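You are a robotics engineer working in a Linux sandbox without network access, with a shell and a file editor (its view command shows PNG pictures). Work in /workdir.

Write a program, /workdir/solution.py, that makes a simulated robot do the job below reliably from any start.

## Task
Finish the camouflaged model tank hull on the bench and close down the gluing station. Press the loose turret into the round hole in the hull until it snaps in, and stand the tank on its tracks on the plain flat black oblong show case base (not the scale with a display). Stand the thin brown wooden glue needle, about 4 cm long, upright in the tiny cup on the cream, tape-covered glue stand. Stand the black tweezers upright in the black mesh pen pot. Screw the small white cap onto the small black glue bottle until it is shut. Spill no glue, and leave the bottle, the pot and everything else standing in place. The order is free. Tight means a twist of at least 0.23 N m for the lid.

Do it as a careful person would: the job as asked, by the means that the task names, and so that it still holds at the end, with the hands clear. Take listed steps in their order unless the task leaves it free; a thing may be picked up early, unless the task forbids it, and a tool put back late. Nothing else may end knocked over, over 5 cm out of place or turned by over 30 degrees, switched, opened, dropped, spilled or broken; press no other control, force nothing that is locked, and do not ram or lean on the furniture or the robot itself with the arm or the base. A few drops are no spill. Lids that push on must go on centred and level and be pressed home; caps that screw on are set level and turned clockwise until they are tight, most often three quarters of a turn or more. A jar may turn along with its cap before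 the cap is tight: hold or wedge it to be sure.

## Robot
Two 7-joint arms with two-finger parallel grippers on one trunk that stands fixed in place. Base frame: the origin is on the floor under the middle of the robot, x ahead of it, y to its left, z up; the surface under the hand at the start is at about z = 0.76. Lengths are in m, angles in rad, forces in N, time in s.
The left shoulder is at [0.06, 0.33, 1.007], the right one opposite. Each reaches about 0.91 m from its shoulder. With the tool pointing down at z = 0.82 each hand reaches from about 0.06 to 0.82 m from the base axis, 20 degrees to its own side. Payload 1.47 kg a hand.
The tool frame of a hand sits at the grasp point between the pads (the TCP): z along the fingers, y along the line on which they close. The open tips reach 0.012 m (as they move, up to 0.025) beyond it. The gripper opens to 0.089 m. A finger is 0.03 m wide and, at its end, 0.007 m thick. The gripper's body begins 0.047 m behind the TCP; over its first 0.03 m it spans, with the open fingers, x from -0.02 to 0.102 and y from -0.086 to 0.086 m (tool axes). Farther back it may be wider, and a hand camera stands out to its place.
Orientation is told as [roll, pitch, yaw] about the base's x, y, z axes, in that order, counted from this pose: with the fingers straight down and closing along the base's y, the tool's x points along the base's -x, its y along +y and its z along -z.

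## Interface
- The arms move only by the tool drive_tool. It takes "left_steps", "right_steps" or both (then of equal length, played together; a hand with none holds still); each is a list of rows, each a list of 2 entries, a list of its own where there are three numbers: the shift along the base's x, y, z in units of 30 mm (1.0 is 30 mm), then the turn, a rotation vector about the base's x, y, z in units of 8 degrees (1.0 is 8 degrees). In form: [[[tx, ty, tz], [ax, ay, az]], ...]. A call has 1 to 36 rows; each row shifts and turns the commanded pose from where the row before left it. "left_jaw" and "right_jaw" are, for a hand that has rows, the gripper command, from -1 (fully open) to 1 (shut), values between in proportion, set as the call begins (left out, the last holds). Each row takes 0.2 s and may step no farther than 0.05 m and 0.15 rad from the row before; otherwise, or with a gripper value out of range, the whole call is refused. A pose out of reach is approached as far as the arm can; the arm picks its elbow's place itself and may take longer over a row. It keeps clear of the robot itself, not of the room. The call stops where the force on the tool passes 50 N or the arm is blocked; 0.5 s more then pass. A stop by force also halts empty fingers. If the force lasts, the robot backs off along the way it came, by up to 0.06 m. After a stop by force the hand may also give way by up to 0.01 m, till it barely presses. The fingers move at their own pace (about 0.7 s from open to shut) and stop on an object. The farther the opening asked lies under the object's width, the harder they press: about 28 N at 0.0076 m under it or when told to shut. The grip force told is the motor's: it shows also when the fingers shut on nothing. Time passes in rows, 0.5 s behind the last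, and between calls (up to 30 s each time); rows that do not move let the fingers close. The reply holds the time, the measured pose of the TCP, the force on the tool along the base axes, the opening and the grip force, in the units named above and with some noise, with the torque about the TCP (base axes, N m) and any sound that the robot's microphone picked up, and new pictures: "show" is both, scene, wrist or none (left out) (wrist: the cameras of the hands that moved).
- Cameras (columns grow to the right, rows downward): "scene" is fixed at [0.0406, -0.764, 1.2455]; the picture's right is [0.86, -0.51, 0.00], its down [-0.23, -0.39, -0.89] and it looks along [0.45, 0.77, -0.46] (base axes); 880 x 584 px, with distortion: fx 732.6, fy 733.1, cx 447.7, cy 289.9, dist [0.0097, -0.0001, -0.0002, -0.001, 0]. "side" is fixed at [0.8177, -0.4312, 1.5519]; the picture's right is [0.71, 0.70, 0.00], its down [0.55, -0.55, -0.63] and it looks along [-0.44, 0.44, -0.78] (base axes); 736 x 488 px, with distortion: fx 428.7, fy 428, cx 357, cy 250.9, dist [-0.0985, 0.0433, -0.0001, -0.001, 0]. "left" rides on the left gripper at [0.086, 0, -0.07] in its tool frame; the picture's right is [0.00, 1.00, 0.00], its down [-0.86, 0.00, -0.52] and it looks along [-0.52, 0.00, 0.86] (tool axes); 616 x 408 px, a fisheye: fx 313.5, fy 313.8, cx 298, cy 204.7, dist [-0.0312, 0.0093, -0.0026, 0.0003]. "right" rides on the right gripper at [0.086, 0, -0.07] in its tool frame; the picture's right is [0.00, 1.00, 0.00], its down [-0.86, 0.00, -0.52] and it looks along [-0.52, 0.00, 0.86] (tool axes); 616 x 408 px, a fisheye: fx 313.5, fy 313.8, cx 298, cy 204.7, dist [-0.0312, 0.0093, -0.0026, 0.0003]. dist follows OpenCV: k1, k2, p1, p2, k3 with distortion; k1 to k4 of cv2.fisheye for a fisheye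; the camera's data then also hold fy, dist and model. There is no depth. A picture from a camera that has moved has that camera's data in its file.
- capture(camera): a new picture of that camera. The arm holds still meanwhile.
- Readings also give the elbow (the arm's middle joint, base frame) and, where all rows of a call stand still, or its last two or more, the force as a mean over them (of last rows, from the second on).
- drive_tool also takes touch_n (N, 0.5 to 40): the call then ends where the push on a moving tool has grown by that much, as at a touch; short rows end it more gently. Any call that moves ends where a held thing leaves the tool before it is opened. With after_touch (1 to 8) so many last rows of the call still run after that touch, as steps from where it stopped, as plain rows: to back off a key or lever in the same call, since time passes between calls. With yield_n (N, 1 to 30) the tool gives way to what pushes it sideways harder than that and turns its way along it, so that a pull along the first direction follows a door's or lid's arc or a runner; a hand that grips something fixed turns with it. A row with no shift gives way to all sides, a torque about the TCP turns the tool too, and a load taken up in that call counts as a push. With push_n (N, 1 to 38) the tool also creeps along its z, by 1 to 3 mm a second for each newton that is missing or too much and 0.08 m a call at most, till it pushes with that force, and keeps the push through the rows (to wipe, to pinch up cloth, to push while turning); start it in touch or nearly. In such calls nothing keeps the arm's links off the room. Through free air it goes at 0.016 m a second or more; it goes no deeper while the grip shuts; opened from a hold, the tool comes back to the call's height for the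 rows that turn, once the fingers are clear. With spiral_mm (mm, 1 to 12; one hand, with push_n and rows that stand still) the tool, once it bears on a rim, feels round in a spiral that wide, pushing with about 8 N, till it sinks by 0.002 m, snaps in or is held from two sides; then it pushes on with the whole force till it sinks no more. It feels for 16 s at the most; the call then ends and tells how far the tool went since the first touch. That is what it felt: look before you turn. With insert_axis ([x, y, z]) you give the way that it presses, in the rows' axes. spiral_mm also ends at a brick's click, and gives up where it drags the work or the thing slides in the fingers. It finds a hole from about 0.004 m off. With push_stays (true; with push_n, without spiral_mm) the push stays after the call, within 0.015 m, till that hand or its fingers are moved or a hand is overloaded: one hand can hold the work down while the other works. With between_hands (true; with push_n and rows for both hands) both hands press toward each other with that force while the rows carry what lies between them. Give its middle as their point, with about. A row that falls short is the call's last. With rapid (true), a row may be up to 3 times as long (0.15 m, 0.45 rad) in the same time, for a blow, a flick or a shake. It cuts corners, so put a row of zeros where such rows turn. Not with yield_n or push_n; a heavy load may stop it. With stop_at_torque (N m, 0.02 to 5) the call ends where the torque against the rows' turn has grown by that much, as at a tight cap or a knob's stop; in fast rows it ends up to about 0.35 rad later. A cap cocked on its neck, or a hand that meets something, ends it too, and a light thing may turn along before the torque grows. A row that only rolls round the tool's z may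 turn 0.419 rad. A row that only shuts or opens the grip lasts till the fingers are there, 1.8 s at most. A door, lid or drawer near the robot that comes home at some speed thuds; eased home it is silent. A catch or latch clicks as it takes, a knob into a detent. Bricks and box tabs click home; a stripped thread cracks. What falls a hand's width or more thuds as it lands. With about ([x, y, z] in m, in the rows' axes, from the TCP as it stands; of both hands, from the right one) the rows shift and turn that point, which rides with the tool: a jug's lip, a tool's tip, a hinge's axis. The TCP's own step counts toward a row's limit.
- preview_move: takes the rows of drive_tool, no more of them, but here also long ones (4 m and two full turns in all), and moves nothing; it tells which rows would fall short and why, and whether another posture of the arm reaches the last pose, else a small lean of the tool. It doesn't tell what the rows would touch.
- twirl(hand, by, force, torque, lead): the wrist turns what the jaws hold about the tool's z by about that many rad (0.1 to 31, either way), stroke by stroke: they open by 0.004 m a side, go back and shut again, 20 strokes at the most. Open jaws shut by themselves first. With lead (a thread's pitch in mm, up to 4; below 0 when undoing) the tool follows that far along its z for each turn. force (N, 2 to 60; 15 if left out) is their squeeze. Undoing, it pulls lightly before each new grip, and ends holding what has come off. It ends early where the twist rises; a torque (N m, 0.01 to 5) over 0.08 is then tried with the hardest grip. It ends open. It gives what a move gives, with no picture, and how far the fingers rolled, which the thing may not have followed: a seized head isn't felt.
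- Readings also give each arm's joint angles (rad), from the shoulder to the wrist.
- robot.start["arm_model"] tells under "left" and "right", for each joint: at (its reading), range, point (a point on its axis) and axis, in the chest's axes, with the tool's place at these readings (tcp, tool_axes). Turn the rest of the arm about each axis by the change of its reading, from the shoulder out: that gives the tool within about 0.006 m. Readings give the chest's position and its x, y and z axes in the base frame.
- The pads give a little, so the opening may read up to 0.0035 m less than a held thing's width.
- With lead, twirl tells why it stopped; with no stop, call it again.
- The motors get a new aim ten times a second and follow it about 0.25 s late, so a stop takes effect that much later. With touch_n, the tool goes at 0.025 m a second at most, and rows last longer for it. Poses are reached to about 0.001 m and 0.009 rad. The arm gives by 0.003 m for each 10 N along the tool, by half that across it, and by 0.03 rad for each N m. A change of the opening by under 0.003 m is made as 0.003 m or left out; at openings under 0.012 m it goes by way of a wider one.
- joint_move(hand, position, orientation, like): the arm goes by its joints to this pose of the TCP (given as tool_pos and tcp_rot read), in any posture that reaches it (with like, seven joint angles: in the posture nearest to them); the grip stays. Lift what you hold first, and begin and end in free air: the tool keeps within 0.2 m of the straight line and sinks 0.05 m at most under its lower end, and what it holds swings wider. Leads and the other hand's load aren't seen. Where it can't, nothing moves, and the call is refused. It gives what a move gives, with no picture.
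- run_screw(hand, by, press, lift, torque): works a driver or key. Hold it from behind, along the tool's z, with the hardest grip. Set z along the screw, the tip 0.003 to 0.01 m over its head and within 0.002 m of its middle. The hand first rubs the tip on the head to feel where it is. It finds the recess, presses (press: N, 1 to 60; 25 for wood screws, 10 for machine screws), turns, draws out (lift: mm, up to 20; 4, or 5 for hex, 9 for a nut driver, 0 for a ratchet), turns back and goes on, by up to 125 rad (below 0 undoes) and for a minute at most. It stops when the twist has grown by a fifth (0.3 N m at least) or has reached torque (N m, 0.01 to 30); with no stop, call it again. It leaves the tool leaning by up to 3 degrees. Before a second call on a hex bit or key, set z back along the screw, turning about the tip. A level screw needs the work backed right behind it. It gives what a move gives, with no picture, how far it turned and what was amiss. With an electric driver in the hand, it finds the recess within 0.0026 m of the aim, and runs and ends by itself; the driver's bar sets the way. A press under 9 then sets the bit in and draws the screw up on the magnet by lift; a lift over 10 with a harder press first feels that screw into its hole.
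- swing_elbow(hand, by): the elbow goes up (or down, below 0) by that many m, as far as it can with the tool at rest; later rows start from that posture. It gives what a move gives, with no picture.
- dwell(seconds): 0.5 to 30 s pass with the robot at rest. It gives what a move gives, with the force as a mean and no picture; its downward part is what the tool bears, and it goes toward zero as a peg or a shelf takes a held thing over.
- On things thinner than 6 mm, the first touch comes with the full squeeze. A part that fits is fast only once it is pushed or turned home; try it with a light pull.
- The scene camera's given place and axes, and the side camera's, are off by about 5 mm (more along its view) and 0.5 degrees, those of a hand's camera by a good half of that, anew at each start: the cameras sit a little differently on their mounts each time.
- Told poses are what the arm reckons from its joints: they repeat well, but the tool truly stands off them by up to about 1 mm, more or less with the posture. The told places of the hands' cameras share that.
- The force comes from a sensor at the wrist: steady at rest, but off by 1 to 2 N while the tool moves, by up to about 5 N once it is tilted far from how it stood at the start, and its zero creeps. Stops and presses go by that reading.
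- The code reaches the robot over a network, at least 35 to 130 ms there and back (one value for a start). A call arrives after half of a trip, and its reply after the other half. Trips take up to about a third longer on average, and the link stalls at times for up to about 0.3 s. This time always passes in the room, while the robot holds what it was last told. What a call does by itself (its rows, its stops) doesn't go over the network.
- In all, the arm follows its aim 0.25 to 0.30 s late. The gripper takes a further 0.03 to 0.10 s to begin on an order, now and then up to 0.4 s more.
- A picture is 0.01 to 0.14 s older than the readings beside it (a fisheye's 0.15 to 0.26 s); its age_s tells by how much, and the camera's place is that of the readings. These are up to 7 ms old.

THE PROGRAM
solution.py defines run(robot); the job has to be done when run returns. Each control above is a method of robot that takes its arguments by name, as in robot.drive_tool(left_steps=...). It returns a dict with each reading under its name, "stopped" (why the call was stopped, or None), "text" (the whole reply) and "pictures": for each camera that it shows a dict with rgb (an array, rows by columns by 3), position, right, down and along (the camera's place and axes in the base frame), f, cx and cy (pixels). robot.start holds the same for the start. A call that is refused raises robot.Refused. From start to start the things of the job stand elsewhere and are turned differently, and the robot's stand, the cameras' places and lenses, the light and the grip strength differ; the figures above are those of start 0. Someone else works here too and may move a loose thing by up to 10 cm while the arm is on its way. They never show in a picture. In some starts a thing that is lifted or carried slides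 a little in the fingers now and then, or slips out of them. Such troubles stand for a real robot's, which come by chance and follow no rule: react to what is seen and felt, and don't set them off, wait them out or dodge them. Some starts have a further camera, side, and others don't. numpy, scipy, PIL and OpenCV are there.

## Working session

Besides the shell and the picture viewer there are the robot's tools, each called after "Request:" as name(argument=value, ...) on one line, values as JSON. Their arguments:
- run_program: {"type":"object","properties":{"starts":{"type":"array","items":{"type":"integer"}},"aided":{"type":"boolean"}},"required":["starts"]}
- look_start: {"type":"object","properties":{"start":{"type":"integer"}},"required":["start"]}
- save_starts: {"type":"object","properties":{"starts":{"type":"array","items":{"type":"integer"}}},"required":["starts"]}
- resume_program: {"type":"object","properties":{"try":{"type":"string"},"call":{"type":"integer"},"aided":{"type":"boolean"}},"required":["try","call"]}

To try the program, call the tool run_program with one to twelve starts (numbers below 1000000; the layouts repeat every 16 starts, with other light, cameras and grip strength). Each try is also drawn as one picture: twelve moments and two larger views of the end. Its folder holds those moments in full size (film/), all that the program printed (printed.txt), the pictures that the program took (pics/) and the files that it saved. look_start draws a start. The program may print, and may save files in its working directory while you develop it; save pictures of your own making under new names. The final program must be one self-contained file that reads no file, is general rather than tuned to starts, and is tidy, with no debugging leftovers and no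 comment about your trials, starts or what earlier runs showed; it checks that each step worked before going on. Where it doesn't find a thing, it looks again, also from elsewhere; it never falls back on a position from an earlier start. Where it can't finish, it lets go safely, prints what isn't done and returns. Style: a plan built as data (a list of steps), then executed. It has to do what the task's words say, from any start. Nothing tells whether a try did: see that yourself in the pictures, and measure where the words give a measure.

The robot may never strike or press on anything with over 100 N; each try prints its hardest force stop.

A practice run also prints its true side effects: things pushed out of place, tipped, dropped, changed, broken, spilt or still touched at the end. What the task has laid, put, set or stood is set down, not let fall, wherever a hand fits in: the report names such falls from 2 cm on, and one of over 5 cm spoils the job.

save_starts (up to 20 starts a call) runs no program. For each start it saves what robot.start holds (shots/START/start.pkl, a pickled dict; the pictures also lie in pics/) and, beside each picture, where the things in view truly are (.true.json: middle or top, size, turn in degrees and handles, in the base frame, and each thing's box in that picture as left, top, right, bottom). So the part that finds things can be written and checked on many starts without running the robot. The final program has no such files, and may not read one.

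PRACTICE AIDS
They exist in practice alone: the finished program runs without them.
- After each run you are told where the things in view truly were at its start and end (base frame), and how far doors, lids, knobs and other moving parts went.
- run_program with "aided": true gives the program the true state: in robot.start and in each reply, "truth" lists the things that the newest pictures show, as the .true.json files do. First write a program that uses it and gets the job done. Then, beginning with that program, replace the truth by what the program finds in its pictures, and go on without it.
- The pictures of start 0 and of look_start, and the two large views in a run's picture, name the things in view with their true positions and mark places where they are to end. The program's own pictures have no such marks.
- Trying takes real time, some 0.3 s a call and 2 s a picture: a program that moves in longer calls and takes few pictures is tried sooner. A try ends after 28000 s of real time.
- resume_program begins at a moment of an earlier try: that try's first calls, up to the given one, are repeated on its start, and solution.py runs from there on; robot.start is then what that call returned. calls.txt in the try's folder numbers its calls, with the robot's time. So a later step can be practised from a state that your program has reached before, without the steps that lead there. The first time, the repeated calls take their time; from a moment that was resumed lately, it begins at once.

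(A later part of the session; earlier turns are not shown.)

Request:
run_program(starts=[40,41,42,43,44,45,46,47,48,49], aided=true)

```text
start 40: the program ran to its end; ended at 585 s after 350 calls; force stops 0; side effects: none; picture: runs/054_start40/film.png
truly, at the start (base frame, m): model tank hull middle [0.437, 0.104, 0.771], turned -124.0 degrees; case top [0.38, 0.22, 0.772], turned -90.0 degrees; glue needle middle [0.323, 0.125, 0.762], turned -90.0 degrees; glue cup top [0.381, -0.041, 0.779], turned -90.0 degrees; black tweezers middle [0.297, -0.295, 0.764], turned -30.0 degrees; pen pot top [0.682, -0.25, 0.764], turned -135.0 degrees; lens glue bottle middle [0.539, -0.264, 0.796], turned -6.0 degrees; show case middle [0.38, 0.22, 0.766], turned -90.0 degrees; curing box power switch middle [0.545, -0.365, 0.866], turned to 8.0 degrees (shut 8.0, open -8.0); foil snippet middle [0.466, 0.008, 0.76], its own corners [[0.458, 0.017, 0.76], [0.456, 0.001, 0.76], [0.474, -0.001, 0.76], [0.476, 0.015, 0.76]], 100% lying open; foil offcut middle [0.508, 0.001, 0.76], its own corners [[0.48, 0.041, 0.76], [0.489, -0.043, 0.76], [0.533, -0.039, 0.76], [0.535, 0.047, 0.76]], 100% lying open; foil snippet middle [0.465, -0.012, 0.76], its own corners [[0.455, -0.008, 0.76], [0.457, -0.02, 0.76], [0.475, -0.016, 0.76], [0.473, -0.004, 0.76]], 100% lying open; model road wheel middle [0.426, -0.028, 0.762], turned -69.0 degrees; taped glue stand middle [0.377, -0.039, 0.779], turned -97.0 degrees; rolled tape scrap middle [0.412, -0.034, 0.762], turned 7.0 degrees; dusting brush middle [0.512, 0.345, 0.765], turned -86.0 degrees
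truly, at the end (base frame, m): model tank hull middle [0.387, 0.22, 0.783], turned -91.0 degrees; case top [0.38, 0.22, 0.772], turned -90.0 degrees; glue needle middle [0.379, -0.04, 0.795], turned -98.0 degrees; glue cup top [0.381, -0.041, 0.779], turned -90.0 degrees; black tweezers middle [0.663, -0.234, 0.832], turned -30.0 degrees; pen pot top [0.682, -0.25, 0.764], turned -135.0 degrees; lens glue bottle middle [0.543, -0.263, 0.796], turned -15.0 degrees; curing box start button middle [0.545, -0.49, 0.867], slid to -0.0 (shut 0.0, open 0.004); curing box power switch middle [0.545, -0.365, 0.866], turned to 8.0 degrees (shut 8.0, open -8.0); nearly empty bag of model parts middle [0.375, 0.354, 0.765]; model turret middle [0.356, 0.221, 0.796], turned -91.0 degrees; curing box cord middle [0.417, -0.624, 0.775]; lid middle [0.543, -0.263, 0.829], turned 125.0 degrees; curing box middle [0.6, -0.43, 0.812], turned -90.0 degrees; curing box drawer middle [0.549, -0.43, 0.782], slid to 0.0 (shut 0.0, open 0.15); model road wheel middle [0.266, -0.218, 0.762], turned 50.0 degrees
truly, parts that move: curing box power switch turns from 8 (shut) to -8 (open) degrees: 8 at the start, 8 to 8 on the way, 8 at the end; curing box start button slides from 0 (shut) to 4 (open) mm: -0 at the start, -0 to -0 on the way, -0 at the end; black tweezers leaf turns from 0 (shut) to 2 (open) degrees: -0 at the start, -0 to -0 on the way, -0 at the end; zero button slides from 0 (shut) to 4 (open) mm: -0 at the start, -0 to -0 on the way, -0 at the end; count button slides from 0 (shut) to 5 (open) mm: -0 at the start, -0 to -0 on the way, -0 at the end; curing box drawer slides from 0 (shut) to 150 (open) mm: 0 at the start, 0 to 0 on the way, 0 at the end; fume fan switch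 turns from 8 (shut) to -8 (open) degrees: 8 at the start, 8 to 8 on the way, 8 at the end; fan rotor turns from 0 (shut) to 360 (open) degrees: 0 at the start, 0 to 0 on the way, 0 at the end

start 41: the program ran to its end; ended at 533 s after 315 calls; force stops 0; side effects: none; picture: runs/054_start41/film.png
truly, at the start (base frame, m): model tank hull middle [0.413, 0.074, 0.771], turned -10.0 degrees; case top [0.38, 0.22, 0.772], turned -90.0 degrees; glue needle middle [0.323, 0.125, 0.762], turned -90.0 degrees; glue cup top [0.381, -0.041, 0.779], turned -90.0 degrees; black tweezers middle [0.321, -0.26, 0.764], turned -177.0 degrees; pen pot top [0.696, -0.252, 0.764], turned -102.0 degrees; lens glue bottle middle [0.555, -0.163, 0.796], turned 74.0 degrees; curing box power switch middle [0.545, -0.365, 0.866], turned to 8.0 degrees (shut 8.0, open -8.0); lid middle [0.53, -0.22, 0.768], turned -90.0 degrees; used foil sheet middle [0.41, -0.212, 0.76], its own corners [[0.359, -0.193, 0.76], [0.373, -0.251, 0.76], [0.46, -0.231, 0.76], [0.447, -0.172, 0.76]], 100% lying open; show case middle [0.38, 0.22, 0.766], turned -90.0 degrees; holographic foil sheet middle [0.395, -0.141, 0.76], its own corners [[0.332, -0.115, 0.76], [0.349, -0.192, 0.765], [0.458, -0.168, 0.76], [0.441, -0.09, 0.76]], 100% lying open; black tweezers leaf middle [0.329, -0.264, 0.764], turned to -0.0 degrees (shut 0.0, open 2.0); clear backing film middle [0.338, -0.196, 0.76], its own corners [[0.321, -0.174, 0.76], [0.334, -0.223, 0.76], [0.355, -0.217, 0.76], [0.342, -0.169, 0.76]], 100% lying open; model stowage box middle [0.455, 0.03, 0.761], turned 20.0 degrees; curing box start button middle [0.545, -0.49, 0.867], slid to -0.0 (shut 0.0, open 0.004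)
truly, at the end (base frame, m): model tank hull middle [0.387, 0.22, 0.783], turned -93.0 degrees; case top [0.38, 0.22, 0.772], turned -90.0 degrees; glue needle middle [0.379, -0.04, 0.794], turned -122.0 degrees; glue cup top [0.381, -0.041, 0.779], turned -90.0 degrees; black tweezers middle [0.723, -0.251, 0.833], turned -179.0 degrees; pen pot top [0.696, -0.252, 0.764], turned -102.0 degrees; lens glue bottle middle [0.558, -0.162, 0.796], turned 65.0 degrees; curing box start button middle [0.545, -0.49, 0.867], slid to -0.0 (shut 0.0, open 0.004); curing box power switch middle [0.545, -0.365, 0.866], turned to 8.0 degrees (shut 8.0, open -8.0); nearly empty bag of model parts middle [0.375, 0.354, 0.765]; model turret middle [0.357, 0.221, 0.796], turned -92.0 degrees; curing box cord middle [0.417, -0.624, 0.775]; curing box middle [0.6, -0.43, 0.812], turned -90.0 degrees; curing box drawer middle [0.549, -0.43, 0.782], slid to 0.0 (shut 0.0, open 0.15); model road wheel middle [0.266, -0.218, 0.762], turned 50.0 degrees; model road wheel middle [0.28, -0.216, 0.762], turned 22.0 degrees
truly, parts that move: curing box power switch turns from 8 (shut) to -8 (open) degrees: 8 at the start, 8 to 8 on the way, 8 at the end; black tweezers leaf turns from 0 (shut) to 2 (open) degrees: -0 at the start, -0 to -0 on the way, -0 at the end; curing box start button slides from 0 (shut) to 4 (open) mm: -0 at the start, -0 to -0 on the way, -0 at the end; zero button slides from 0 (shut) to 4 (open) mm: -0 at the start, -0 to -0 on the way, -0 at the end; count button slides from 0 (shut) to 5 (open) mm: -0 at the start, -0 to -0 on the way, -0 at the end; curing box drawer slides from 0 (shut) to 150 (open) mm: 0 at the start, 0 to 0 on the way, 0 at the end

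start 42: the program ran to its end; ended at 546 s after 331 calls; force stops 0; side effects: none; picture: runs/054_start42/film.png
truly, at the start (base frame, m): model tank hull middle [0.331, 0.148, 0.771], turned 165.0 degrees; case top [0.316, 0.278, 0.772], turned -92.0 degrees; glue needle middle [0.273, 0.175, 0.762], turned -90.0 degrees; glue cup top [0.331, 0.009, 0.779], turned -90.0 degrees; black tweezers middle [0.227, -0.072, 0.764], turned 82.0 degrees; pen pot top [0.654, -0.178, 0.764], turned -148.0 degrees; lens glue bottle middle [0.528, -0.121, 0.796], turned 156.0 degrees; curing box power switch middle [0.495, -0.315, 0.866], turned to 8.0 degrees (shut 8.0, open -8.0); model turret middle [0.585, 0.317, 0.773], turned -89.0 degrees; lid middle [0.48, -0.17, 0.768], turned -90.0 degrees; masking tape middle [0.595, 0.435, 0.772], turned -70.0 degrees; grey turret tray middle [0.585, 0.265, 0.768], turned -90.0 degrees; used foil sheet middle [0.36, -0.162, 0.76], its own corners [[0.309, -0.143, 0.76], [0.323, -0.201, 0.76], [0.41, -0.181, 0.76], [0.397, -0.122, 0.76]], 100% lying open; dusting brush middle [0.462, 0.395, 0.765], turned -86.0 degrees; holographic foil sheet middle [0.345, -0.091, 0.76], its own corners [[0.282, -0.065, 0.76], [0.299, -0.142, 0.765], [0.408, -0.118, 0.76], [0.391, -0.04, 0.76]], 100% lying open; model road wheel middle [0.384, -0.03, 0.766], turned 83.0 degrees
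truly, at the end (base frame, m): model tank hull middle [0.312, 0.279, 0.783], turned 87.0 degrees; case top [0.316, 0.278, 0.772], turned -92.0 degrees; glue needle middle [0.329, 0.009, 0.795], turned -77.0 degrees; glue cup top [0.331, 0.009, 0.779], turned -90.0 degrees; black tweezers middle [0.672, -0.198, 0.832], turned 114.0 degrees; pen pot top [0.654, -0.178, 0.764], turned -148.0 degrees; lens glue bottle middle [0.531, -0.119, 0.796], turned 147.0 degrees; curing box start button middle [0.495, -0.44, 0.867], slid to -0.0 (shut 0.0, open 0.004); curing box power switch middle [0.495, -0.315, 0.866], turned to 8.0 degrees (shut 8.0, open -8.0); nearly empty bag of model parts middle [0.325, 0.404, 0.765]; model turret middle [0.342, 0.277, 0.796], turned 87.0 degrees; curing box cord middle [0.367, -0.574, 0.775]; curing box middle [0.55, -0.38, 0.812], turned -90.0 degrees; show case middle [0.316, 0.278, 0.766], turned -92.0 degrees; dusting brush middle [0.462, 0.395, 0.765], turned -86.0 degrees; curing box drawer middle [0.499, -0.38, 0.782], slid to 0.0 (shut 0.0, open 0.15)
truly, parts that move: curing box power switch turns from 8 (shut) to -8 (open) degrees: 8 at the start, 8 to 8 on the way, 8 at the end; zero button slides from 0 (shut) to 4 (open) mm: -0 at the start, -0 to -0 on the way, -0 at the end; curing box start button slides from 0 (shut) to 4 (open) mm: -0 at the start, -0 to -0 on the way, -0 at the end; count button slides from 0 (shut) to 5 (open) mm: -0 at the start, -0 to -0 on the way, -0 at the end; curing box drawer slides from 0 (shut) to 150 (open) mm: 0 at the start, 0 to 0 on the way, 0 at the end; fume fan switch turns from 8 (shut) to -8 (open) degrees: 8 at the start, 8 to 8 on the way, 8 at the end; fan rotor turns from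 0 (shut) to 360 (open) degrees: 0 at the start, 0 to 0 on the way, 0 at the end; black tweezers leaf turns from 0 (shut) to 2 (open) degrees: -0 at the start, -0 to 1.9 on the way, -0 at the end

start 43: the program ran to its end; ended at 561 s after 327 calls; force stops 0; side effects: none; picture: runs/054_start43/film.png
truly, at the start (base frame, m): model tank hull middle [0.33, 0.09, 0.771], turned 14.0 degrees; case top [0.254, 0.244, 0.772], turned -95.0 degrees; glue needle middle [0.273, 0.125, 0.762], turned -90.0 degrees; glue cup top [0.331, -0.041, 0.779], turned -90.0 degrees; black tweezers middle [0.242, -0.299, 0.764], turned -58.0 degrees; pen pot top [0.637, -0.231, 0.764], turned 59.0 degrees; lens glue bottle middle [0.25, -0.127, 0.796], turned 81.0 degrees; curing box power switch middle [0.495, -0.365, 0.866], turned to 8.0 degrees (shut 8.0, open -8.0); lid middle [0.48, -0.22, 0.768], turned -90.0 degrees; used foil sheet middle [0.36, -0.212, 0.76], its own corners [[0.309, -0.193, 0.76], [0.323, -0.251, 0.76], [0.41, -0.231, 0.76], [0.397, -0.172, 0.76]], 100% lying open; model stowage box middle [0.405, 0.03, 0.761], turned 20.0 degrees; foil snippet middle [0.416, 0.008, 0.76], its own corners [[0.408, 0.017, 0.76], [0.406, 0.001, 0.76], [0.424, -0.001, 0.76], [0.426, 0.015, 0.76]], 100% lying open; holographic foil sheet middle [0.345, -0.141, 0.76], its own corners [[0.282, -0.115, 0.76], [0.299, -0.192, 0.765], [0.408, -0.168, 0.76], [0.391, -0.09, 0.76]], 100% lying open; clear backing film middle [0.288, -0.196, 0.76], its own corners [[0.271, -0.174, 0.76], [0.284, -0.223, 0.76], [0.305, -0.217, 0.76], [0.292, -0.169, 0.76]], 100% lying open; curing box start button middle [0.495, -0.49, 0.867], slid to -0.0 (shut 0.0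, open 0.004); foil snippet middle [0.415, -0.012, 0.76], its own corners [[0.405, -0.008, 0.76], [0.407, -0.02, 0.76], [0.425, -0.016, 0.76], [0.423, -0.004, 0.76]], 100% lying open
truly, at the end (base frame, m): model tank hull middle [0.261, 0.243, 0.783], turned -97.0 degrees; case top [0.254, 0.244, 0.772], turned -95.0 degrees; glue needle middle [0.329, -0.042, 0.795], turned -111.0 degrees; glue cup top [0.331, -0.041, 0.779], turned -90.0 degrees; black tweezers middle [0.617, -0.215, 0.832], turned -30.0 degrees; pen pot top [0.637, -0.231, 0.764], turned 59.0 degrees; lens glue bottle middle [0.251, -0.124, 0.796], turned 76.0 degrees; curing box start button middle [0.495, -0.49, 0.867], slid to -0.0 (shut 0.0, open 0.004); curing box power switch middle [0.495, -0.365, 0.866], turned to 8.0 degrees (shut 8.0, open -8.0); nearly empty bag of model parts middle [0.325, 0.354, 0.765]; model turret middle [0.231, 0.247, 0.796], turned -97.0 degrees; curing box middle [0.55, -0.43, 0.812], turned -90.0 degrees; curing box drawer middle [0.499, -0.43, 0.782], slid to 0.0 (shut 0.0, open 0.15); curing box cord middle [0.367, -0.624, 0.775]; dusting brush middle [0.462, 0.345, 0.765], turned -86.0 degrees; show case middle [0.254, 0.244, 0.766], turned -95.0 degrees
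truly, parts that move: curing box power switch turns from 8 (shut) to -8 (open) degrees: 8 at the start, 8 to 8 on the way, 8 at the end; curing box start button slides from 0 (shut) to 4 (open) mm: -0 at the start, -0 to -0 on the way, -0 at the end; zero button slides from 0 (shut) to 4 (open) mm: -0 at the start, -0 to -0 on the way, -0 at the end; count button slides from 0 (shut) to 5 (open) mm: -0 at the start, -0 to -0 on the way, -0 at the end; black tweezers leaf turns from 0 (shut) to 2 (open) degrees: -0 at the start, -0 to -0 on the way, -0 at the end; curing box drawer slides from 0 (shut) to 150 (open) mm: 0 at the start, 0 to 0 on the way, 0 at the end; fume fan switch turns from 8 (shut) to -8 (open) degrees: 8 at the start, 8 to 8 on the way, 8 at the end; fan rotor turns from 0 (shut) to 360 (open) degrees: 0 at the start, 0 to 0 on the way, 0 at the end

start 44: the program ran to its end; ended at 522 s after 314 calls; force stops 0; side effects: none; picture: runs/054_start44/film.png
truly, at the start (base frame, m): model tank hull middle [0.346, 0.051, 0.771], turned -95.0 degrees; case top [0.35, 0.203, 0.772], turned -178.0 degrees; glue needle middle [0.273, 0.125, 0.762], turned -90.0 degrees; glue cup top [0.331, -0.041, 0.779], turned -90.0 degrees; black tweezers middle [0.225, -0.147, 0.764], turned 126.0 degrees; pen pot top [0.636, -0.247, 0.764], turned -118.0 degrees; lens glue bottle middle [0.615, -0.161, 0.796], turned 134.0 degrees; curing box power switch middle [0.495, -0.365, 0.866], turned to 8.0 degrees (shut 8.0, open -8.0); show case middle [0.35, 0.203, 0.766], turned -178.0 degrees; lid middle [0.48, -0.22, 0.768], turned -90.0 degrees; used foil sheet middle [0.36, -0.212, 0.76], its own corners [[0.309, -0.193,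 0.76], [0.323, -0.251, 0.76], [0.41, -0.231, 0.76], [0.397, -0.172, 0.76]], 100% lying open; dusting brush middle [0.462, 0.345, 0.765], turned -86.0 degrees; model stowage box middle [0.405, 0.03, 0.761], turned 20.0 degrees; grey turret tray middle [0.585, 0.215, 0.768], turned -90.0 degrees; holographic foil sheet middle [0.345, -0.141, 0.76], its own corners [[0.282, -0.115, 0.76], [0.299, -0.192, 0.765], [0.408, -0.168, 0.76], [0.391, -0.09, 0.76]], 100% lying open; foil snippet middle [0.416, 0.008, 0.76], its own corners [[0.408, 0.017, 0.76], [0.406, 0.001, 0.76], [0.424, -0.001, 0.76], [0.426, 0.015, 0.76]], 100% lying open
truly, at the end (base frame, m): model tank hull middle [0.35, 0.207, 0.783], turned 0.0 degrees; case top [0.35, 0.203, 0.772], turned -178.0 degrees; glue needle middle [0.329, -0.042, 0.795], turned -87.0 degrees; glue cup top [0.331, -0.041, 0.779], turned -90.0 degrees; black tweezers middle [0.652, -0.268, 0.832], turned 117.0 degrees; pen pot top [0.636, -0.247, 0.764], turned -118.0 degrees; lens glue bottle middle [0.618, -0.157, 0.796], turned 122.0 degrees; curing box start button middle [0.495, -0.49, 0.867], slid to -0.0 (shut 0.0, open 0.004); curing box power switch middle [0.495, -0.365, 0.866], turned to 8.0 degrees (shut 8.0, open -8.0); nearly empty bag of model parts middle [0.325, 0.354, 0.765]; curing box middle [0.55, -0.43, 0.812], turned -90.0 degrees; curing box drawer middle [0.499, -0.43, 0.782], slid to 0.0 (shut 0.0, open 0.15); curing box cord middle [0.367, -0.624, 0.775]; model turret middle [0.35, 0.177, 0.796], turned 0.0 degrees; dusting brush middle [0.462, 0.345, 0.765], turned -86.0 degrees; inspection card middle [0.49, 0.52, 0.76], turned -97.0 degrees
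truly, parts that move: curing box power switch turns from 8 (shut) to -8 (open) degrees: 8 at the start, 8 to 8 on the way, 8 at the end; curing box start button slides from 0 (shut) to 4 (open) mm: -0 at the start, -0 to -0 on the way, -0 at the end; zero button slides from 0 (shut) to 4 (open) mm: -0 at the start, -0 to -0 on the way, -0 at the end; count button slides from 0 (shut) to 5 (open) mm: -0 at the start, -0 to -0 on the way, -0 at the end; curing box drawer slides from 0 (shut) to 150 (open) mm: 0 at the start, 0 to 0 on the way, 0 at the end; fume fan switch turns from 8 (shut) to -8 (open) degrees: 8 at the start, 8 to 8 on the way, 8 at the end; fan rotor turns from 0 (shut) to 360 (open) degrees: 0 at the start, 0 to 0 on the way, 0 at the end; black tweezers leaf turns from 0 (shut) to 2 (open) degrees: -0 at the start, -0 to -0 on the way, -0 at the end

start 45: the program ran to its end; ended at 677 s after 409 calls; force stops 0; side effects: none; picture: runs/054_start45/film.png
truly, at the start (base frame, m): model tank hull middle [0.394, 0.142, 0.771], turned 180.0 degrees; case top [0.306, 0.272, 0.772], turned -76.0 degrees; glue needle middle [0.273, 0.175, 0.762], turned -90.0 degrees; glue cup top [0.331, 0.009, 0.779], turned -90.0 degrees; black tweezers middle [0.319, -0.256, 0.764], turned -10.0 degrees; pen pot top [0.635, -0.199, 0.764], turned 160.0 degrees; lens glue bottle middle [0.513, -0.223, 0.796], turned -59.0 degrees; foil snippet middle [0.416, 0.058, 0.76], its own corners [[0.408, 0.067, 0.76], [0.406, 0.051, 0.76], [0.424, 0.049, 0.76], [0.426, 0.065, 0.76]], 100% lying open; foil offcut middle [0.458, 0.052, 0.76], its own corners [[0.43, 0.091, 0.76], [0.439, 0.007, 0.76], [0.483, 0.011, 0.76], [0.485, 0.097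, 0.76]], 100% lying open; foil snippet middle [0.415, 0.038, 0.76], its own corners [[0.405, 0.042, 0.76], [0.407, 0.03, 0.76], [0.425, 0.034, 0.76], [0.423, 0.046, 0.76]], 100% lying open; model road wheel middle [0.376, 0.023, 0.762], turned -69.0 degrees; model road wheel middle [0.396, -0.008, 0.766], turned 87.0 degrees; rolled tape scrap middle [0.362, 0.016, 0.762], turned 7.0 degrees; taped glue stand middle [0.327, 0.011, 0.779], turned -97.0 degrees; model hatch middle [0.365, -0.007, 0.765], turned -40.0 degrees; small parts tin middle [0.38, -0.016, 0.769], turned -90.0 degrees
truly, at the end (base frame, m): model tank hull middle [0.303, 0.272, 0.783], turned 102.0 degrees; case top [0.306, 0.272, 0.772], turned -76.0 degrees; glue needle middle [0.33, 0.006, 0.794], turned 45.0 degrees; glue cup top [0.331, 0.009, 0.779], turned -90.0 degrees; black tweezers middle [0.657, -0.21, 0.832], turned 149.0 degrees; pen pot top [0.635, -0.199, 0.764], turned 160.0 degrees; lens glue bottle middle [0.515, -0.221, 0.796], turned -64.0 degrees; curing box start button middle [0.495, -0.44, 0.867], slid to -0.0 (shut 0.0, open 0.004); curing box power switch middle [0.495, -0.315, 0.866], turned to 8.0 degrees (shut 8.0, open -8.0); nearly empty bag of model parts middle [0.325, 0.404, 0.765]; model turret middle [0.333, 0.279, 0.796], turned 103.0 degrees; curing box cord middle [0.367, -0.573, 0.775]; curing box middle [0.55, -0.38, 0.812], turned -90.0 degrees; show case middle [0.306, 0.272, 0.766], turned -76.0 degrees; dusting brush middle [0.462, 0.395, 0.765], turned -86.0 degrees; curing box drawer middle [0.499, -0.38, 0.782], slid to 0.0 (shut 0.0, open 0.15)
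truly, parts that move: curing box start button slides from 0 (shut) to 4 (open) mm: -0 at the start, -0 to -0 on the way, -0 at the end; curing box power switch turns from 8 (shut) to -8 (open) degrees: 8 at the start, 8 to 8 on the way, 8 at the end; zero button slides from 0 (shut) to 4 (open) mm: -0 at the start, -0 to -0 on the way, -0 at the end; count button slides from 0 (shut) to 5 (open) mm: -0 at the start, -0 to -0 on the way, -0 at the end; curing box drawer slides from 0 (shut) to 150 (open) mm: 0 at the start, 0 to 0 on the way, 0 at the end; fume fan switch turns from 8 (shut) to -8 (open) degrees: 8 at the start, 8 to 8 on the way, 8 at the end; black tweezers leaf turns from 0 (shut) to 2 (open) degrees: -0 at the start, -0 to -0 on the way, -0 at the end; fan rotor turns from 0 (shut) to 360 (open) degrees: 0 at the start, 0 to 0 on the way, 0 at the end
setback, stand the needle in the glue cup: no arm can get there

start 46: the program ran to its end; ended at 596 s after 371 calls; force stops 0; side effects: chip tipped; picture: runs/054_start46/film.png
truly, at the start (base frame, m): model tank hull middle [0.43, 0.169, 0.771], turned 161.0 degrees; case top [0.256, 0.253, 0.773], turned -64.0 degrees; glue needle middle [0.273, 0.175, 0.762], turned -90.0 degrees; glue cup top [0.331, 0.009, 0.779], turned -90.0 degrees; black tweezers middle [0.201, -0.209, 0.764], turned -85.0 degrees; pen pot top [0.583, -0.211, 0.764], turned 180.0 degrees; lens glue bottle middle [0.413, -0.244, 0.796], turned 124.0 degrees; curing box power switch middle [0.495, -0.315, 0.866], turned to 8.0 degrees (shut 8.0, open -8.0); lid middle [0.48, -0.17, 0.768], turned -90.0 degrees; model stowage box middle [0.405, 0.08, 0.761], turned 20.0 degrees; used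 foil sheet middle [0.36, -0.162, 0.76], its own corners [[0.309, -0.143, 0.76], [0.323, -0.201, 0.76], [0.41, -0.181, 0.76], [0.397, -0.122, 0.76]], 100% lying open; pen pot middle [0.583, -0.211, 0.809], turned 180.0 degrees; curing box start button middle [0.495, -0.44, 0.867], slid to -0.0 (shut 0.0, open 0.004); foil snippet middle [0.416, 0.058, 0.76], its own corners [[0.408, 0.067, 0.76], [0.406, 0.051, 0.76], [0.424, 0.049, 0.76], [0.426, 0.065, 0.76]], 100% lying open; foil offcut middle [0.458, 0.051, 0.76], its own corners [[0.43, 0.091, 0.76], [0.439, 0.007, 0.76], [0.483, 0.011, 0.76], [0.485, 0.097, 0.76]], 100% lying open; curing box middle [0.55, -0.38, 0.812], turned -90.0 degrees
truly, at the end (base frame, m): model tank hull middle [0.254, 0.251, 0.784], turned 113.0 degrees; case top [0.256, 0.253, 0.773], turned -64.0 degrees; glue needle middle [0.329, 0.008, 0.795], turned 19.0 degrees; glue cup top [0.331, 0.009, 0.779], turned -90.0 degrees; black tweezers middle [0.598, -0.234, 0.832], turned 121.0 degrees; pen pot top [0.584, -0.212, 0.764], turned 179.0 degrees; lens glue bottle middle [0.416, -0.243, 0.796], turned 117.0 degrees; curing box start button middle [0.495, -0.44, 0.867], slid to -0.0 (shut 0.0, open 0.004); curing box power switch middle [0.495, -0.315, 0.866], turned to 8.0 degrees (shut 8.0, open -8.0); nearly empty bag of model parts middle [0.325, 0.404, 0.765]; lid middle [0.416, -0.243, 0.829], turned 4.0 degrees; model turret middle [0.282, 0.263, 0.798], turned 114.0 degrees; curing box cord middle [0.367, -0.574, 0.775]; curing box middle [0.55, -0.38, 0.812], turned -90.0 degrees; dusting brush middle [0.462, 0.395, 0.765], turned -86.0 degrees; curing box drawer middle [0.499, -0.38, 0.782], slid to 0.0 (shut 0.0,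 open 0.15)
truly, parts that move: curing box power switch turns from 8 (shut) to -8 (open) degrees: 8 at the start, 8 to 8 on the way, 8 at the end; curing box start button slides from 0 (shut) to 4 (open) mm: -0 at the start, -0 to -0 on the way, -0 at the end; zero button slides from 0 (shut) to 4 (open) mm: -0 at the start, -0 to -0 on the way, -0 at the end; count button slides from 0 (shut) to 5 (open) mm: -0 at the start, -0 to -0 on the way, -0 at the end; curing box drawer slides from 0 (shut) to 150 (open) mm: 0 at the start, 0 to 0 on the way, 0 at the end; fume fan switch turns from 8 (shut) to -8 (open) degrees: 8 at the start, 8 to 8 on the way, 8 at the end; black tweezers leaf turns from 0 (shut) to 2 (open) degrees: -0 at the start, -0 to 0.8 on the way, -0 at the end; fan rotor turns from 0 (shut) to 360 (open) degrees: 0 at the start, 0 to 0 on the way, 0 at the end

start 47: the program ran to its end; ended at 593 s after 361 calls; force stops 0; side effects: none; picture: runs/054_start47/film.png
truly, at the start (base frame, m): model tank hull middle [0.426, 0.087, 0.771], turned -79.0 degrees; case top [0.28, 0.229, 0.772], turned 91.0 degrees; glue needle middle [0.273, 0.125, 0.762], turned -90.0 degrees; glue cup top [0.331, -0.041, 0.779], turned -90.0 degrees; black tweezers middle [0.278, -0.301, 0.764], turned -85.0 degrees; pen pot top [0.552, -0.252, 0.764], turned 14.0 degrees; lens glue bottle middle [0.396, -0.309, 0.796], turned -72.0 degrees; curing box power switch middle [0.495, -0.365, 0.866], turned to 8.0 degrees (shut 8.0, open -8.0); curing box middle [0.55, -0.43, 0.812], turned -90.0 degrees; pen pot middle [0.552, -0.252, 0.809], turned 14.0 degrees; curing box start button middle [0.495, -0.49, 0.867], slid to -0.0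 (shut 0.0, open 0.004); curing box drawer middle [0.499, -0.43, 0.782], slid to 0.0 (shut 0.0, open 0.15); lid middle [0.48, -0.22, 0.768], turned -90.0 degrees; used foil sheet middle [0.36, -0.212, 0.76], its own corners [[0.309, -0.193, 0.76], [0.323, -0.251, 0.76], [0.41, -0.231, 0.76], [0.397, -0.172, 0.76]], 100% lying open; model stowage box middle [0.405, 0.03, 0.761], turned 20.0 degrees; black tweezers leaf middle [0.281, -0.292, 0.764], turned to -0.0 degrees (shut 0.0, open 2.0)
truly, at the end (base frame, m): model tank hull middle [0.286, 0.228, 0.783], turned -91.0 degrees; case top [0.28, 0.23, 0.772], turned 91.0 degrees; glue needle middle [0.329, -0.041, 0.795], turned -119.0 degrees; glue cup top [0.331, -0.041, 0.779], turned -90.0 degrees; black tweezers middle [0.565, -0.23, 0.833], turned -120.0 degrees; pen pot top [0.552, -0.252, 0.764], turned 14.0 degrees; lens glue bottle middle [0.399, -0.308, 0.796], turned -78.0 degrees; curing box start button middle [0.495, -0.49, 0.867], slid to -0.0 (shut 0.0, open 0.004); curing box power switch middle [0.495, -0.365, 0.866], turned to 8.0 degrees (shut 8.0, open -8.0); lid middle [0.399, -0.308, 0.829], turned 2.0 degrees; nearly empty bag of model parts middle [0.325, 0.354, 0.765]; curing box middle [0.55, -0.43, 0.812], turned -90.0 degrees; model turret middle [0.256, 0.229, 0.796], turned -91.0 degrees; curing box drawer middle [0.499, -0.43, 0.782], slid to 0.0 (shut 0.0, open 0.15); curing box cord middle [0.367, -0.624, 0.775]; dusting brush middle [0.462, 0.345, 0.765], turned -86.0 degrees
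truly, parts that move: curing box power switch turns from 8 (shut) to -8 (open) degrees: 8 at the start, 8 to 8 on the way, 8 at the end; curing box start button slides from 0 (shut) to 4 (open) mm: -0 at the start, -0 to -0 on the way, -0 at the end; curing box drawer slides from 0 (shut) to 150 (open) mm: 0 at the start, 0 to 0 on the way, 0 at the end; black tweezers leaf turns from 0 (shut) to 2 (open) degrees: -0 at the start, -0 to -0 on the way, -0 at the end; zero button slides from 0 (shut) to 4 (open) mm: -0 at the start, -0 to -0 on the way, -0 at the end; count button slides from 0 (shut) to 5 (open) mm: -0 at the start, -0 to -0 on the way, -0 at the end; fume fan switch turns from 8 (shut) to -8 (open) degrees: 8 at the start, 8 to 8 on the way, 8 at the end; fan rotor turns from 0 (shut) to 360 (open) degrees: 0 at the start, 0 to 0 on the way, 0 at the end
setback, set the cap on the bottle: no arm can get there

start 48: the program ran to its end; ended at 570 s after 344 calls; force stops 0; side effects: none; picture: runs/054_start48/film.png
truly, at the start (base frame, m): model tank hull middle [0.368, 0.074, 0.771], turned -106.0 degrees; case top [0.316, 0.19, 0.772], turned -86.0 degrees; glue needle middle [0.273, 0.125, 0.762], turned -90.0 degrees; glue cup top [0.331, -0.041, 0.779], turned -90.0 degrees; black tweezers middle [0.264, -0.289, 0.764], turned -65.0 degrees; pen pot top [0.62, -0.237, 0.764], turned 113.0 degrees; lens glue bottle middle [0.664, -0.089, 0.796], turned 116.0 degrees; curing box power switch middle [0.495, -0.365, 0.866], turned to 8.0 degrees (shut 8.0, open -8.0); lid middle [0.48, -0.22, 0.768], turned -90.0 degrees; used foil sheet middle [0.36, -0.212, 0.76], its own corners [[0.309, -0.193, 0.76],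 [0.323, -0.251, 0.76], [0.41, -0.231, 0.76], [0.397, -0.172, 0.76]], 100% lying open; holographic foil sheet middle [0.345, -0.141, 0.76], its own corners [[0.282, -0.115, 0.76], [0.299, -0.192, 0.765], [0.408, -0.168, 0.76], [0.391, -0.09, 0.76]], 100% lying open; model road wheel middle [0.384, -0.08, 0.766], turned 83.0 degrees; clear backing film middle [0.288, -0.196, 0.76], its own corners [[0.271, -0.174, 0.76], [0.284, -0.223, 0.76], [0.305, -0.217, 0.76], [0.292, -0.169, 0.76]], 100% lying open; small parts tin middle [0.38, -0.066, 0.769], turned -90.0 degrees; model stowage box middle [0.365, -0.069, 0.766], turned -61.0 degrees; model road wheel middle [0.396, -0.058, 0.766], turned 87.0 degrees
truly, at the end (base frame, m): model tank hull middle [0.322, 0.191, 0.783], turned -89.0 degrees; case top [0.316, 0.19, 0.772], turned -86.0 degrees; glue needle middle [0.329, -0.041, 0.795], turned -88.0 degrees; glue cup top [0.331, -0.041, 0.779], turned -90.0 degrees; black tweezers middle [0.625, -0.239, 0.821], turned 151.0 degrees; pen pot top [0.621, -0.237, 0.764], turned 113.0 degrees; lens glue bottle middle [0.665, -0.087, 0.796], turned 106.0 degrees; curing box start button middle [0.495, -0.49, 0.867], slid to -0.0 (shut 0.0, open 0.004); curing box power switch middle [0.495, -0.365, 0.866], turned to 8.0 degrees (shut 8.0, open -8.0); nearly empty bag of model parts middle [0.325, 0.354, 0.765]; curing box middle [0.55, -0.43, 0.812], turned -90.0 degrees; curing box drawer middle [0.499, -0.43, 0.782], slid to 0.0 (shut 0.0, open 0.15); curing box cord middle [0.367, -0.624, 0.775]; dusting brush middle [0.462, 0.345, 0.765], turned -86.0 degrees; model turret middle [0.292, 0.19, 0.796], turned -88.0 degrees; inspection card middle [0.49, 0.52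, 0.76], turned -97.0 degrees
truly, parts that move: curing box power switch turns from 8 (shut) to -8 (open) degrees: 8 at the start, 8 to 8 on the way, 8 at the end; curing box start button slides from 0 (shut) to 4 (open) mm: -0 at the start, -0 to -0 on the way, -0 at the end; zero button slides from 0 (shut) to 4 (open) mm: -0 at the start, -0 to -0 on the way, -0 at the end; count button slides from 0 (shut) to 5 (open) mm: -0 at the start, -0 to -0 on the way, -0 at the end; black tweezers leaf turns from 0 (shut) to 2 (open) degrees: -0 at the start, -0 to -0 on the way, -0 at the end; curing box drawer slides from 0 (shut) to 150 (open) mm: 0 at the start, 0 to 0 on the way, 0 at the end; fume fan switch turns from 8 (shut) to -8 (open) degrees: 8 at the start, 8 to 8 on the way, 8 at the end; fan rotor turns from 0 (shut) to 360 (open) degrees: 0 at the start, 0 to 0 on the way, 0 at the end
setback, stand the tweezers in the pen pot: the tweezers slipped out of the fingers

start 49: the program ran to its end; ended at 776 s after 496 calls; force stops 0; side effects: none; picture: runs/054_start49/film.png
truly, at the start (base frame, m): model tank hull middle [0.353, 0.042, 0.771], turned -99.0 degrees; case top [0.33, 0.17, 0.772], turned -90.0 degrees; glue needle middle [0.273, 0.075, 0.762], turned -90.0 degrees; glue cup top [0.331, -0.091, 0.779], turned -90.0 degrees; black tweezers middle [0.227, -0.172, 0.764], turned 82.0 degrees; pen pot top [0.638, -0.321, 0.764], turned 98.0 degrees; lens glue bottle middle [0.622, -0.211, 0.796], turned 130.0 degrees; curing box power switch middle [0.495, -0.415, 0.866], turned to 8.0 degrees (shut 8.0, open -8.0); lid middle [0.48, -0.27, 0.768], turned -90.0 degrees; used foil sheet middle [0.36, -0.262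, 0.76], its own corners [[0.309, -0.243, 0.76], [0.323, -0.301, 0.76], [0.41, -0.281, 0.76], [0.397, -0.222, 0.76]], 100% lying open; curing box start button middle [0.495, -0.54, 0.867], slid to -0.0 (shut 0.0, open 0.004); curing box middle [0.55, -0.48, 0.812], turned -90.0 degrees; curing box drawer middle [0.499, -0.48, 0.782], slid to 0.0 (shut 0.0, open 0.15); holographic foil sheet middle [0.345, -0.191, 0.76], its own corners [[0.282, -0.165, 0.76], [0.299, -0.242, 0.765], [0.408, -0.218, 0.76], [0.391, -0.14, 0.76]], 100% lying open; pen pot middle [0.638, -0.321, 0.809], turned 98.0 degrees; clear backing film middle [0.288, -0.246, 0.76], its own corners [[0.271, -0.224, 0.76], [0.284, -0.273, 0.76], [0.305, -0.267, 0.76], [0.292, -0.219, 0.76]], 100% lying open
truly, at the end (base frame, m): model tank hull middle [0.327, 0.171, 0.783], turned 88.0 degrees; case top [0.33, 0.171, 0.772], turned -90.0 degrees; glue needle middle [0.329, -0.092, 0.795], turned -71.0 degrees; glue cup top [0.331, -0.091, 0.779], turned -90.0 degrees; black tweezers middle [0.616, -0.307, 0.832], turned -29.0 degrees; pen pot top [0.638, -0.321, 0.764], turned 98.0 degrees; lens glue bottle middle [0.627, -0.209, 0.796], turned 120.0 degrees; curing box power switch middle [0.495, -0.415, 0.866], turned to 8.0 degrees (shut 8.0, open -8.0); curing box start button middle [0.495, -0.54, 0.867], slid to -0.0 (shut 0.0, open 0.004); nearly empty bag of model parts middle [0.325, 0.304, 0.765]; curing box middle [0.55, -0.48, 0.812], turned -90.0 degrees; curing box drawer middle [0.499, -0.48, 0.782], slid to 0.0 (shut 0.0, open 0.15); model road wheel middle [0.23, -0.266, 0.762], turned 22.0 degrees; used foil sheet middle [0.36, -0.262, 0.76], its own corners [[0.309, -0.243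, 0.76], [0.323, -0.301, 0.76], [0.41, -0.281, 0.76], [0.397, -0.222, 0.76]], 100% lying open; model road wheel middle [0.216, -0.268, 0.762], turned 50.0 degrees; inspection card middle [0.49, 0.47, 0.76], turned -97.0 degrees
truly, parts that move: curing box power switch turns from 8 (shut) to -8 (open) degrees: 8 at the start, 8 to 8 on the way, 8 at the end; curing box start button slides from 0 (shut) to 4 (open) mm: -0 at the start, -0 to -0 on the way, -0 at the end; curing box drawer slides from 0 (shut) to 150 (open) mm: 0 at the start, 0 to 0 on the way, 0 at the end; zero button slides from 0 (shut) to 4 (open) mm: -0 at the start, -0 to -0 on the way, -0 at the end; count button slides from 0 (shut) to 5 (open) mm: -0 at the start, -0 to -0 on the way, -0 at the end; black tweezers leaf turns from 0 (shut) to 2 (open) degrees: -0 at the start, -0 to 1.4 on the way, -0 at the end; fume fan switch turns from 8 (shut) to -8 (open) degrees: 8 at the start, 8 to 8 on the way, 8 at the end; bench scale tare button slides from 0 (shut) to 2 (open) mm: -0 at the start, -0 to -0 on the way, -0 at the end
setback, stand the tank on the show case base: the tank slipped out of the fingers
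setback, stand the tank on the show case base: no tank on its base is to be seen
```

```bash
cd /workdir; F='s/  */ /g; s/\[ /[/g; s/ \]/]/g'; echo ==46; sed -n '/done: stand the tweezers/,/done: stand the needle/p' runs/054_start46/trace.txt | grep -v "reach () " | sed "$F" | cut -c1-170; echo ==48;  sed -n '/done: screw/,/done: stand the tweezers/p' runs/054_start48/trace.txt | grep -v "reach () " | sed "$F" | cut -c1-190; echo ==45; sed -n '/done: stand the tweezers/,/done: stand the needle/p' runs/054_start45/trace.txt | grep -v "reach () " | sed "$F" | cut -c1-190;  echo ==47; sed -n '/found needle/,/done: set the cap/p' runs/054_start47/trace.txt | grep -v "reach () " | sed "$F" | cut -c1-190
```

```text
==46
done: stand the tweezers in the pen pot
 [20 t=325] glue needle: [0.273, 0.175, 0.762] -90.0 -> [0.285, 0.085, 0.762] 73.0 tilt 90
 located [20] ['needle'] [[]] None
 found needle 0.91 [0.2728 0.088] -17 err [-23. 6.3] -179.6
 located [31] needle 1.00 [0.2729 0.0874] -17 err [-22.9 5.7] 179.8
 located [32] cup 0.98 [0.3318 0.009] 0 err [-1.3 0.3] 0.0
 reach ('needle',) right [0.2366 0.0987 0.8261] [-17. 31.] -> [0.2586 0.0918 0.7846] [-17. 63.] cost 0.3 cpu 0.7 t 403
 located [33] needle 0.87 [0.2745 0.0883] -18 err [-21.3 6.6] 179.3
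 touch True [0.2614 0.0934 0.7849] [-18. 63.] aim z 0.7806 F [-0.4 -0.1 1.3] gap 0.014
 shut right 0.0036 [0.2615 0.093 0.7846] [-18. 63.] F [-2.1 -2.3 8.]
 reach ('cup',) right [0.3484 0.0088 0.8588] [0. -18.] -> [0.3474 0.0088 0.8268] [0. -18.] cost 0.0 cpu 1.0 t 419
 [34 t=428] glue needle: [0.285, 0.085, 0.762] 73.0 -> [0.329, 0.008, 0.795] 19.0 tilt 24
 located [34] filled cup 1.00 [0.3244 0.0084] 0 err [-8.7 -0.3] 0.0
done: stand the needle in the glue cup
==48
done: screw the cap tight
 located [16] tweezers 0.88 [0.2652 -0.2901] -64 err [1.2 -1.1] 0.7
 located [17] pot 1.00 [0.6186 -0.2367] 0 err [-1.4 0.3] 0.0
 reach ('tweezers',) right [0.2487 -0.2559 0.8261] [-64. 31.] -> [0.2366 -0.2309 0.7875] [-64. 50.] cost 0.0 cpu 3.7 t 286
 located [18] tweezers 0.92 [0.2667 -0.2904] -64 err [2.7 -1.4] 0.8
 touch True [0.2397 -0.2311 0.7874] [-65. 50.] aim z 0.7835 F [-0.1 0.5 1.] gap 0.0195
 shut right 0.002 [0.2398 -0.231 0.7874] [-65. 50.] F [-0.6 0.4 0.6]
 reach ('pot',) right [0.5752 -0.2108 1.0055] [150. -52.] -> [0.5657 -0.2053 0.8915] [150. -52.] cost 0.0 cpu 0.5 t 305
setback, stand the tweezers in the pen pot: the tweezers slipped out of the fingers
 [19 t=333] black tweezers: [0.264, -0.289, 0.764] -65.0 -> [0.625, -0.239, 0.821] 151.0 tilt 55
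 located [19] filled pot 1.00 [0.62 -0.2378] -29 err [-1. -0.8] -29.1
done: stand the tweezers in the pen pot
==45
done: stand the tweezers in the pen pot
 [20 t=326] glue needle: [0.273, 0.175, 0.762] -90.0 -> [0.286, 0.092, 0.762] 65.0 tilt 90
 located [20] ['needle'] [[]] None
 found needle 0.91 [0.2777 0.0988] -26 err [-18.5 11.6] 179.1
 located [31] needle 0.95 [0.277 0.0975] -26 err [-19.2 10.2] 179.1
setback, stand the needle in the glue cup: no arm can get there
 located [32] needle 0.99 [0.2766 0.0975] -26 err [-19.6 10.3] 179.3
 handy cpu 4.5 [(2.9, 0.3, 0.16, 64), (3.6, 0.3, 0.16, 19), (5.7, 0.24, 0.13, 64), (5.7, 0.46, -0.04, 19), (5.7, 0.46, -0.04, 64), (5.8, 0.3, 0.16, 244)]
 reach ('needle',) right [0.3108 0.081 0.8261] [154. 31.] -> [0.2791 0.0963 0.7891] [154. -25.] cost 4.0 cpu 8.0 t 421
 located [33] needle 1.00 [0.2748 0.0973] -27 err [-21.4 10.1] 178.1
 touch True [0.2778 0.0955 0.789] [152. -25.] aim z 0.7851 F [-0.2 -0.6 0.3] gap 0.0116
 shut right 0.0036 [0.2776 0.0964 0.7888] [153. -25.] F [-0.7 -0.6 2.7]
 touch True [0.3025 0.1614 0.7884] [-115. -25.] aim z 0.7738 F [-0.3 -0.4 0.3] gap 0.0036
 [34 t=452] glue needle: [0.286, 0.092, 0.762] 65.0 -> [0.307, 0.17, 0.762] -26.0 tilt 90
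 located [34] needle 1.00 [0.3005 0.1611] -296 err [-1.6 1.2] -0.4
 located [35] cup 1.00 [0.3331 0.0091] 0 err [-0. 0.4] 0.0
 reach ('needle',) left [0.2835 0.127 0.8261] [-296. 31.] -> [0.2938 0.1477 0.7846] [-296. 63.] cost 0.3 cpu 1.1 t 473
 located [36] needle 0.98 [0.3026 0.1607] -297 err [0.5 0.8] -1.5
 touch True [0.2962 0.1464 0.7849] [62. 63.] aim z 0.7806 F [-0.3 2.3 2.3] gap 0.0136
 shut left 0.0036 [0.2964 0.146 0.7846] [62. 63.] F [-0.7 1.6 11.9]
 reach ('cup',) left [0.3446 0.0206 0.8608] [45. -18.] -> [0.3439 0.0199 0.8288] [45. -18.] cost 0.9 cpu 0.8 t 489
 [37 t=499] glue needle: [0.307, 0.17, 0.762] -26.0 -> [0.33, 0.006, 0.794] 45.0 tilt 28
 located [37] filled cup 1.00 [0.3271 0.0025] 0 err [-6. -6.2] 0.0
done: stand the needle in the glue cup
==47
 found needle 0.85 [0.2626 0.1277] -1 err [0.8 2.7] -1.1
 located [10] cap 1.00 [0.4803 -0.22] 0 err [0.3 -0.] 0.0
setback, set the cap on the bottle: no arm can get there
 located [11] cap 1.00 [0.4801 -0.2205] 0 err [0.1 -0.5] 0.0
 handy cpu 8.8 [(3.5, 0.45, -0.12, 180), (3.5, 0.45, -0.12, 0), (3.5, 0.45, -0.12, 90), (3.5, 0.45, -0.12, 270), (3.5, 0.45, -0.12, 45), (3.5, 0.45, -0.12, 135)]
 reach ('cap',) right [0.4472 -0.2015 0.8261] [330. 31.] -> [0.4768 -0.2186 0.789] [330. 38.] cost 4.0 cpu 9.2 t 127
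 located [12] cap 1.00 [0.4804 -0.2203] 0 err [0.4 -0.3] 0.0
 touch True [0.4765 -0.2193 0.7892] [-30. 38.] aim z 0.7850 F [-0.1 0.2 0.4] gap 0.0248
 shut right 0.0176 [0.4764 -0.2198 0.7923] [-30. 38.] F [0.4 0.2 -0.1]
 touch True [0.4467 -0.1175 0.792] [-30. 38.] aim z 0.7783 F [0.2 0.1 0.1] gap 0.0176
 [13 t=151] lid: [0.48, -0.22, 0.768] -90.0 -> [0.45, -0.12, 0.768] -90.0 tilt 0
 located [13] cap 1.00 [0.45 -0.1199] 0 err [0. 0.1] 0.0
 located [14] bottle 0.99 [0.3958 -0.3095] 0 err [-0.2 -0.5] 0.0
 reach ('cap',) right [0.431 -0.1528 0.8261] [60. 31.] -> [0.45 -0.1199 0.7892] [60. 0.] cost 0.0 cpu 5.0 t 184
 located [15] cap 1.00 [0.4499 -0.1196] 0 err [-0.1 0.4] 0.0
 touch False [0.4504 -0.1201 0.7885] [60. 0.] aim z 0.7892 F [0.3 0.6 -0.2] gap 0.0328
 shut right 0.0172 [0.4504 -0.1201 0.7885] [60. 0.] F [0.5 0.3 -0.2]
 reach ('bottle',) right [0.3957 -0.3097 0.8815] [60. 0.] -> [0.3957 -0.3097 0.8515] [-135. 0.] cost 0.0 cpu 0.2 t 196
 touch True [0.4029 -0.3131 0.8616] [60. 0.] aim z 0.8435 F [0.3 0.5 0.1] gap 0.0172
 peck [0.3957 -0.3096 0.8615] [60. 0.] dF 2.9
 peck [0.3963 -0.3106 0.8612] [60. 1.] dF 3.9
 peck [0.3945 -0.3098 0.8614] [60. 1.] dF 4.0
 peck [0.3962 -0.3086 0.8598] [60. 1.] dF 0.0
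 touch True [0.3962 -0.3087 0.8522] [60. 1.] aim z 0.8435 F [0.2 0.5 0.1] gap 0.0172
 lift 17.03
 press [0.3983 -0.3085 0.8497] [-135. 0.] F [1.3 0.1 8.2]
 [16 t=230] lens glue bottle: [0.396, -0.309, 0.796] -72.0 -> [0.398, -0.308, 0.796] -78.0 tilt 0
 [16 t=230] lid: [0.45, -0.12, 0.768] -90.0 -> [0.398, -0.308, 0.829] 74.0 tilt 0
 located [16] capped bottle 1.00 [0.3988 -0.3084] 0 err [0.8 -0.4] 0.0
done: set the cap on the bottle
```

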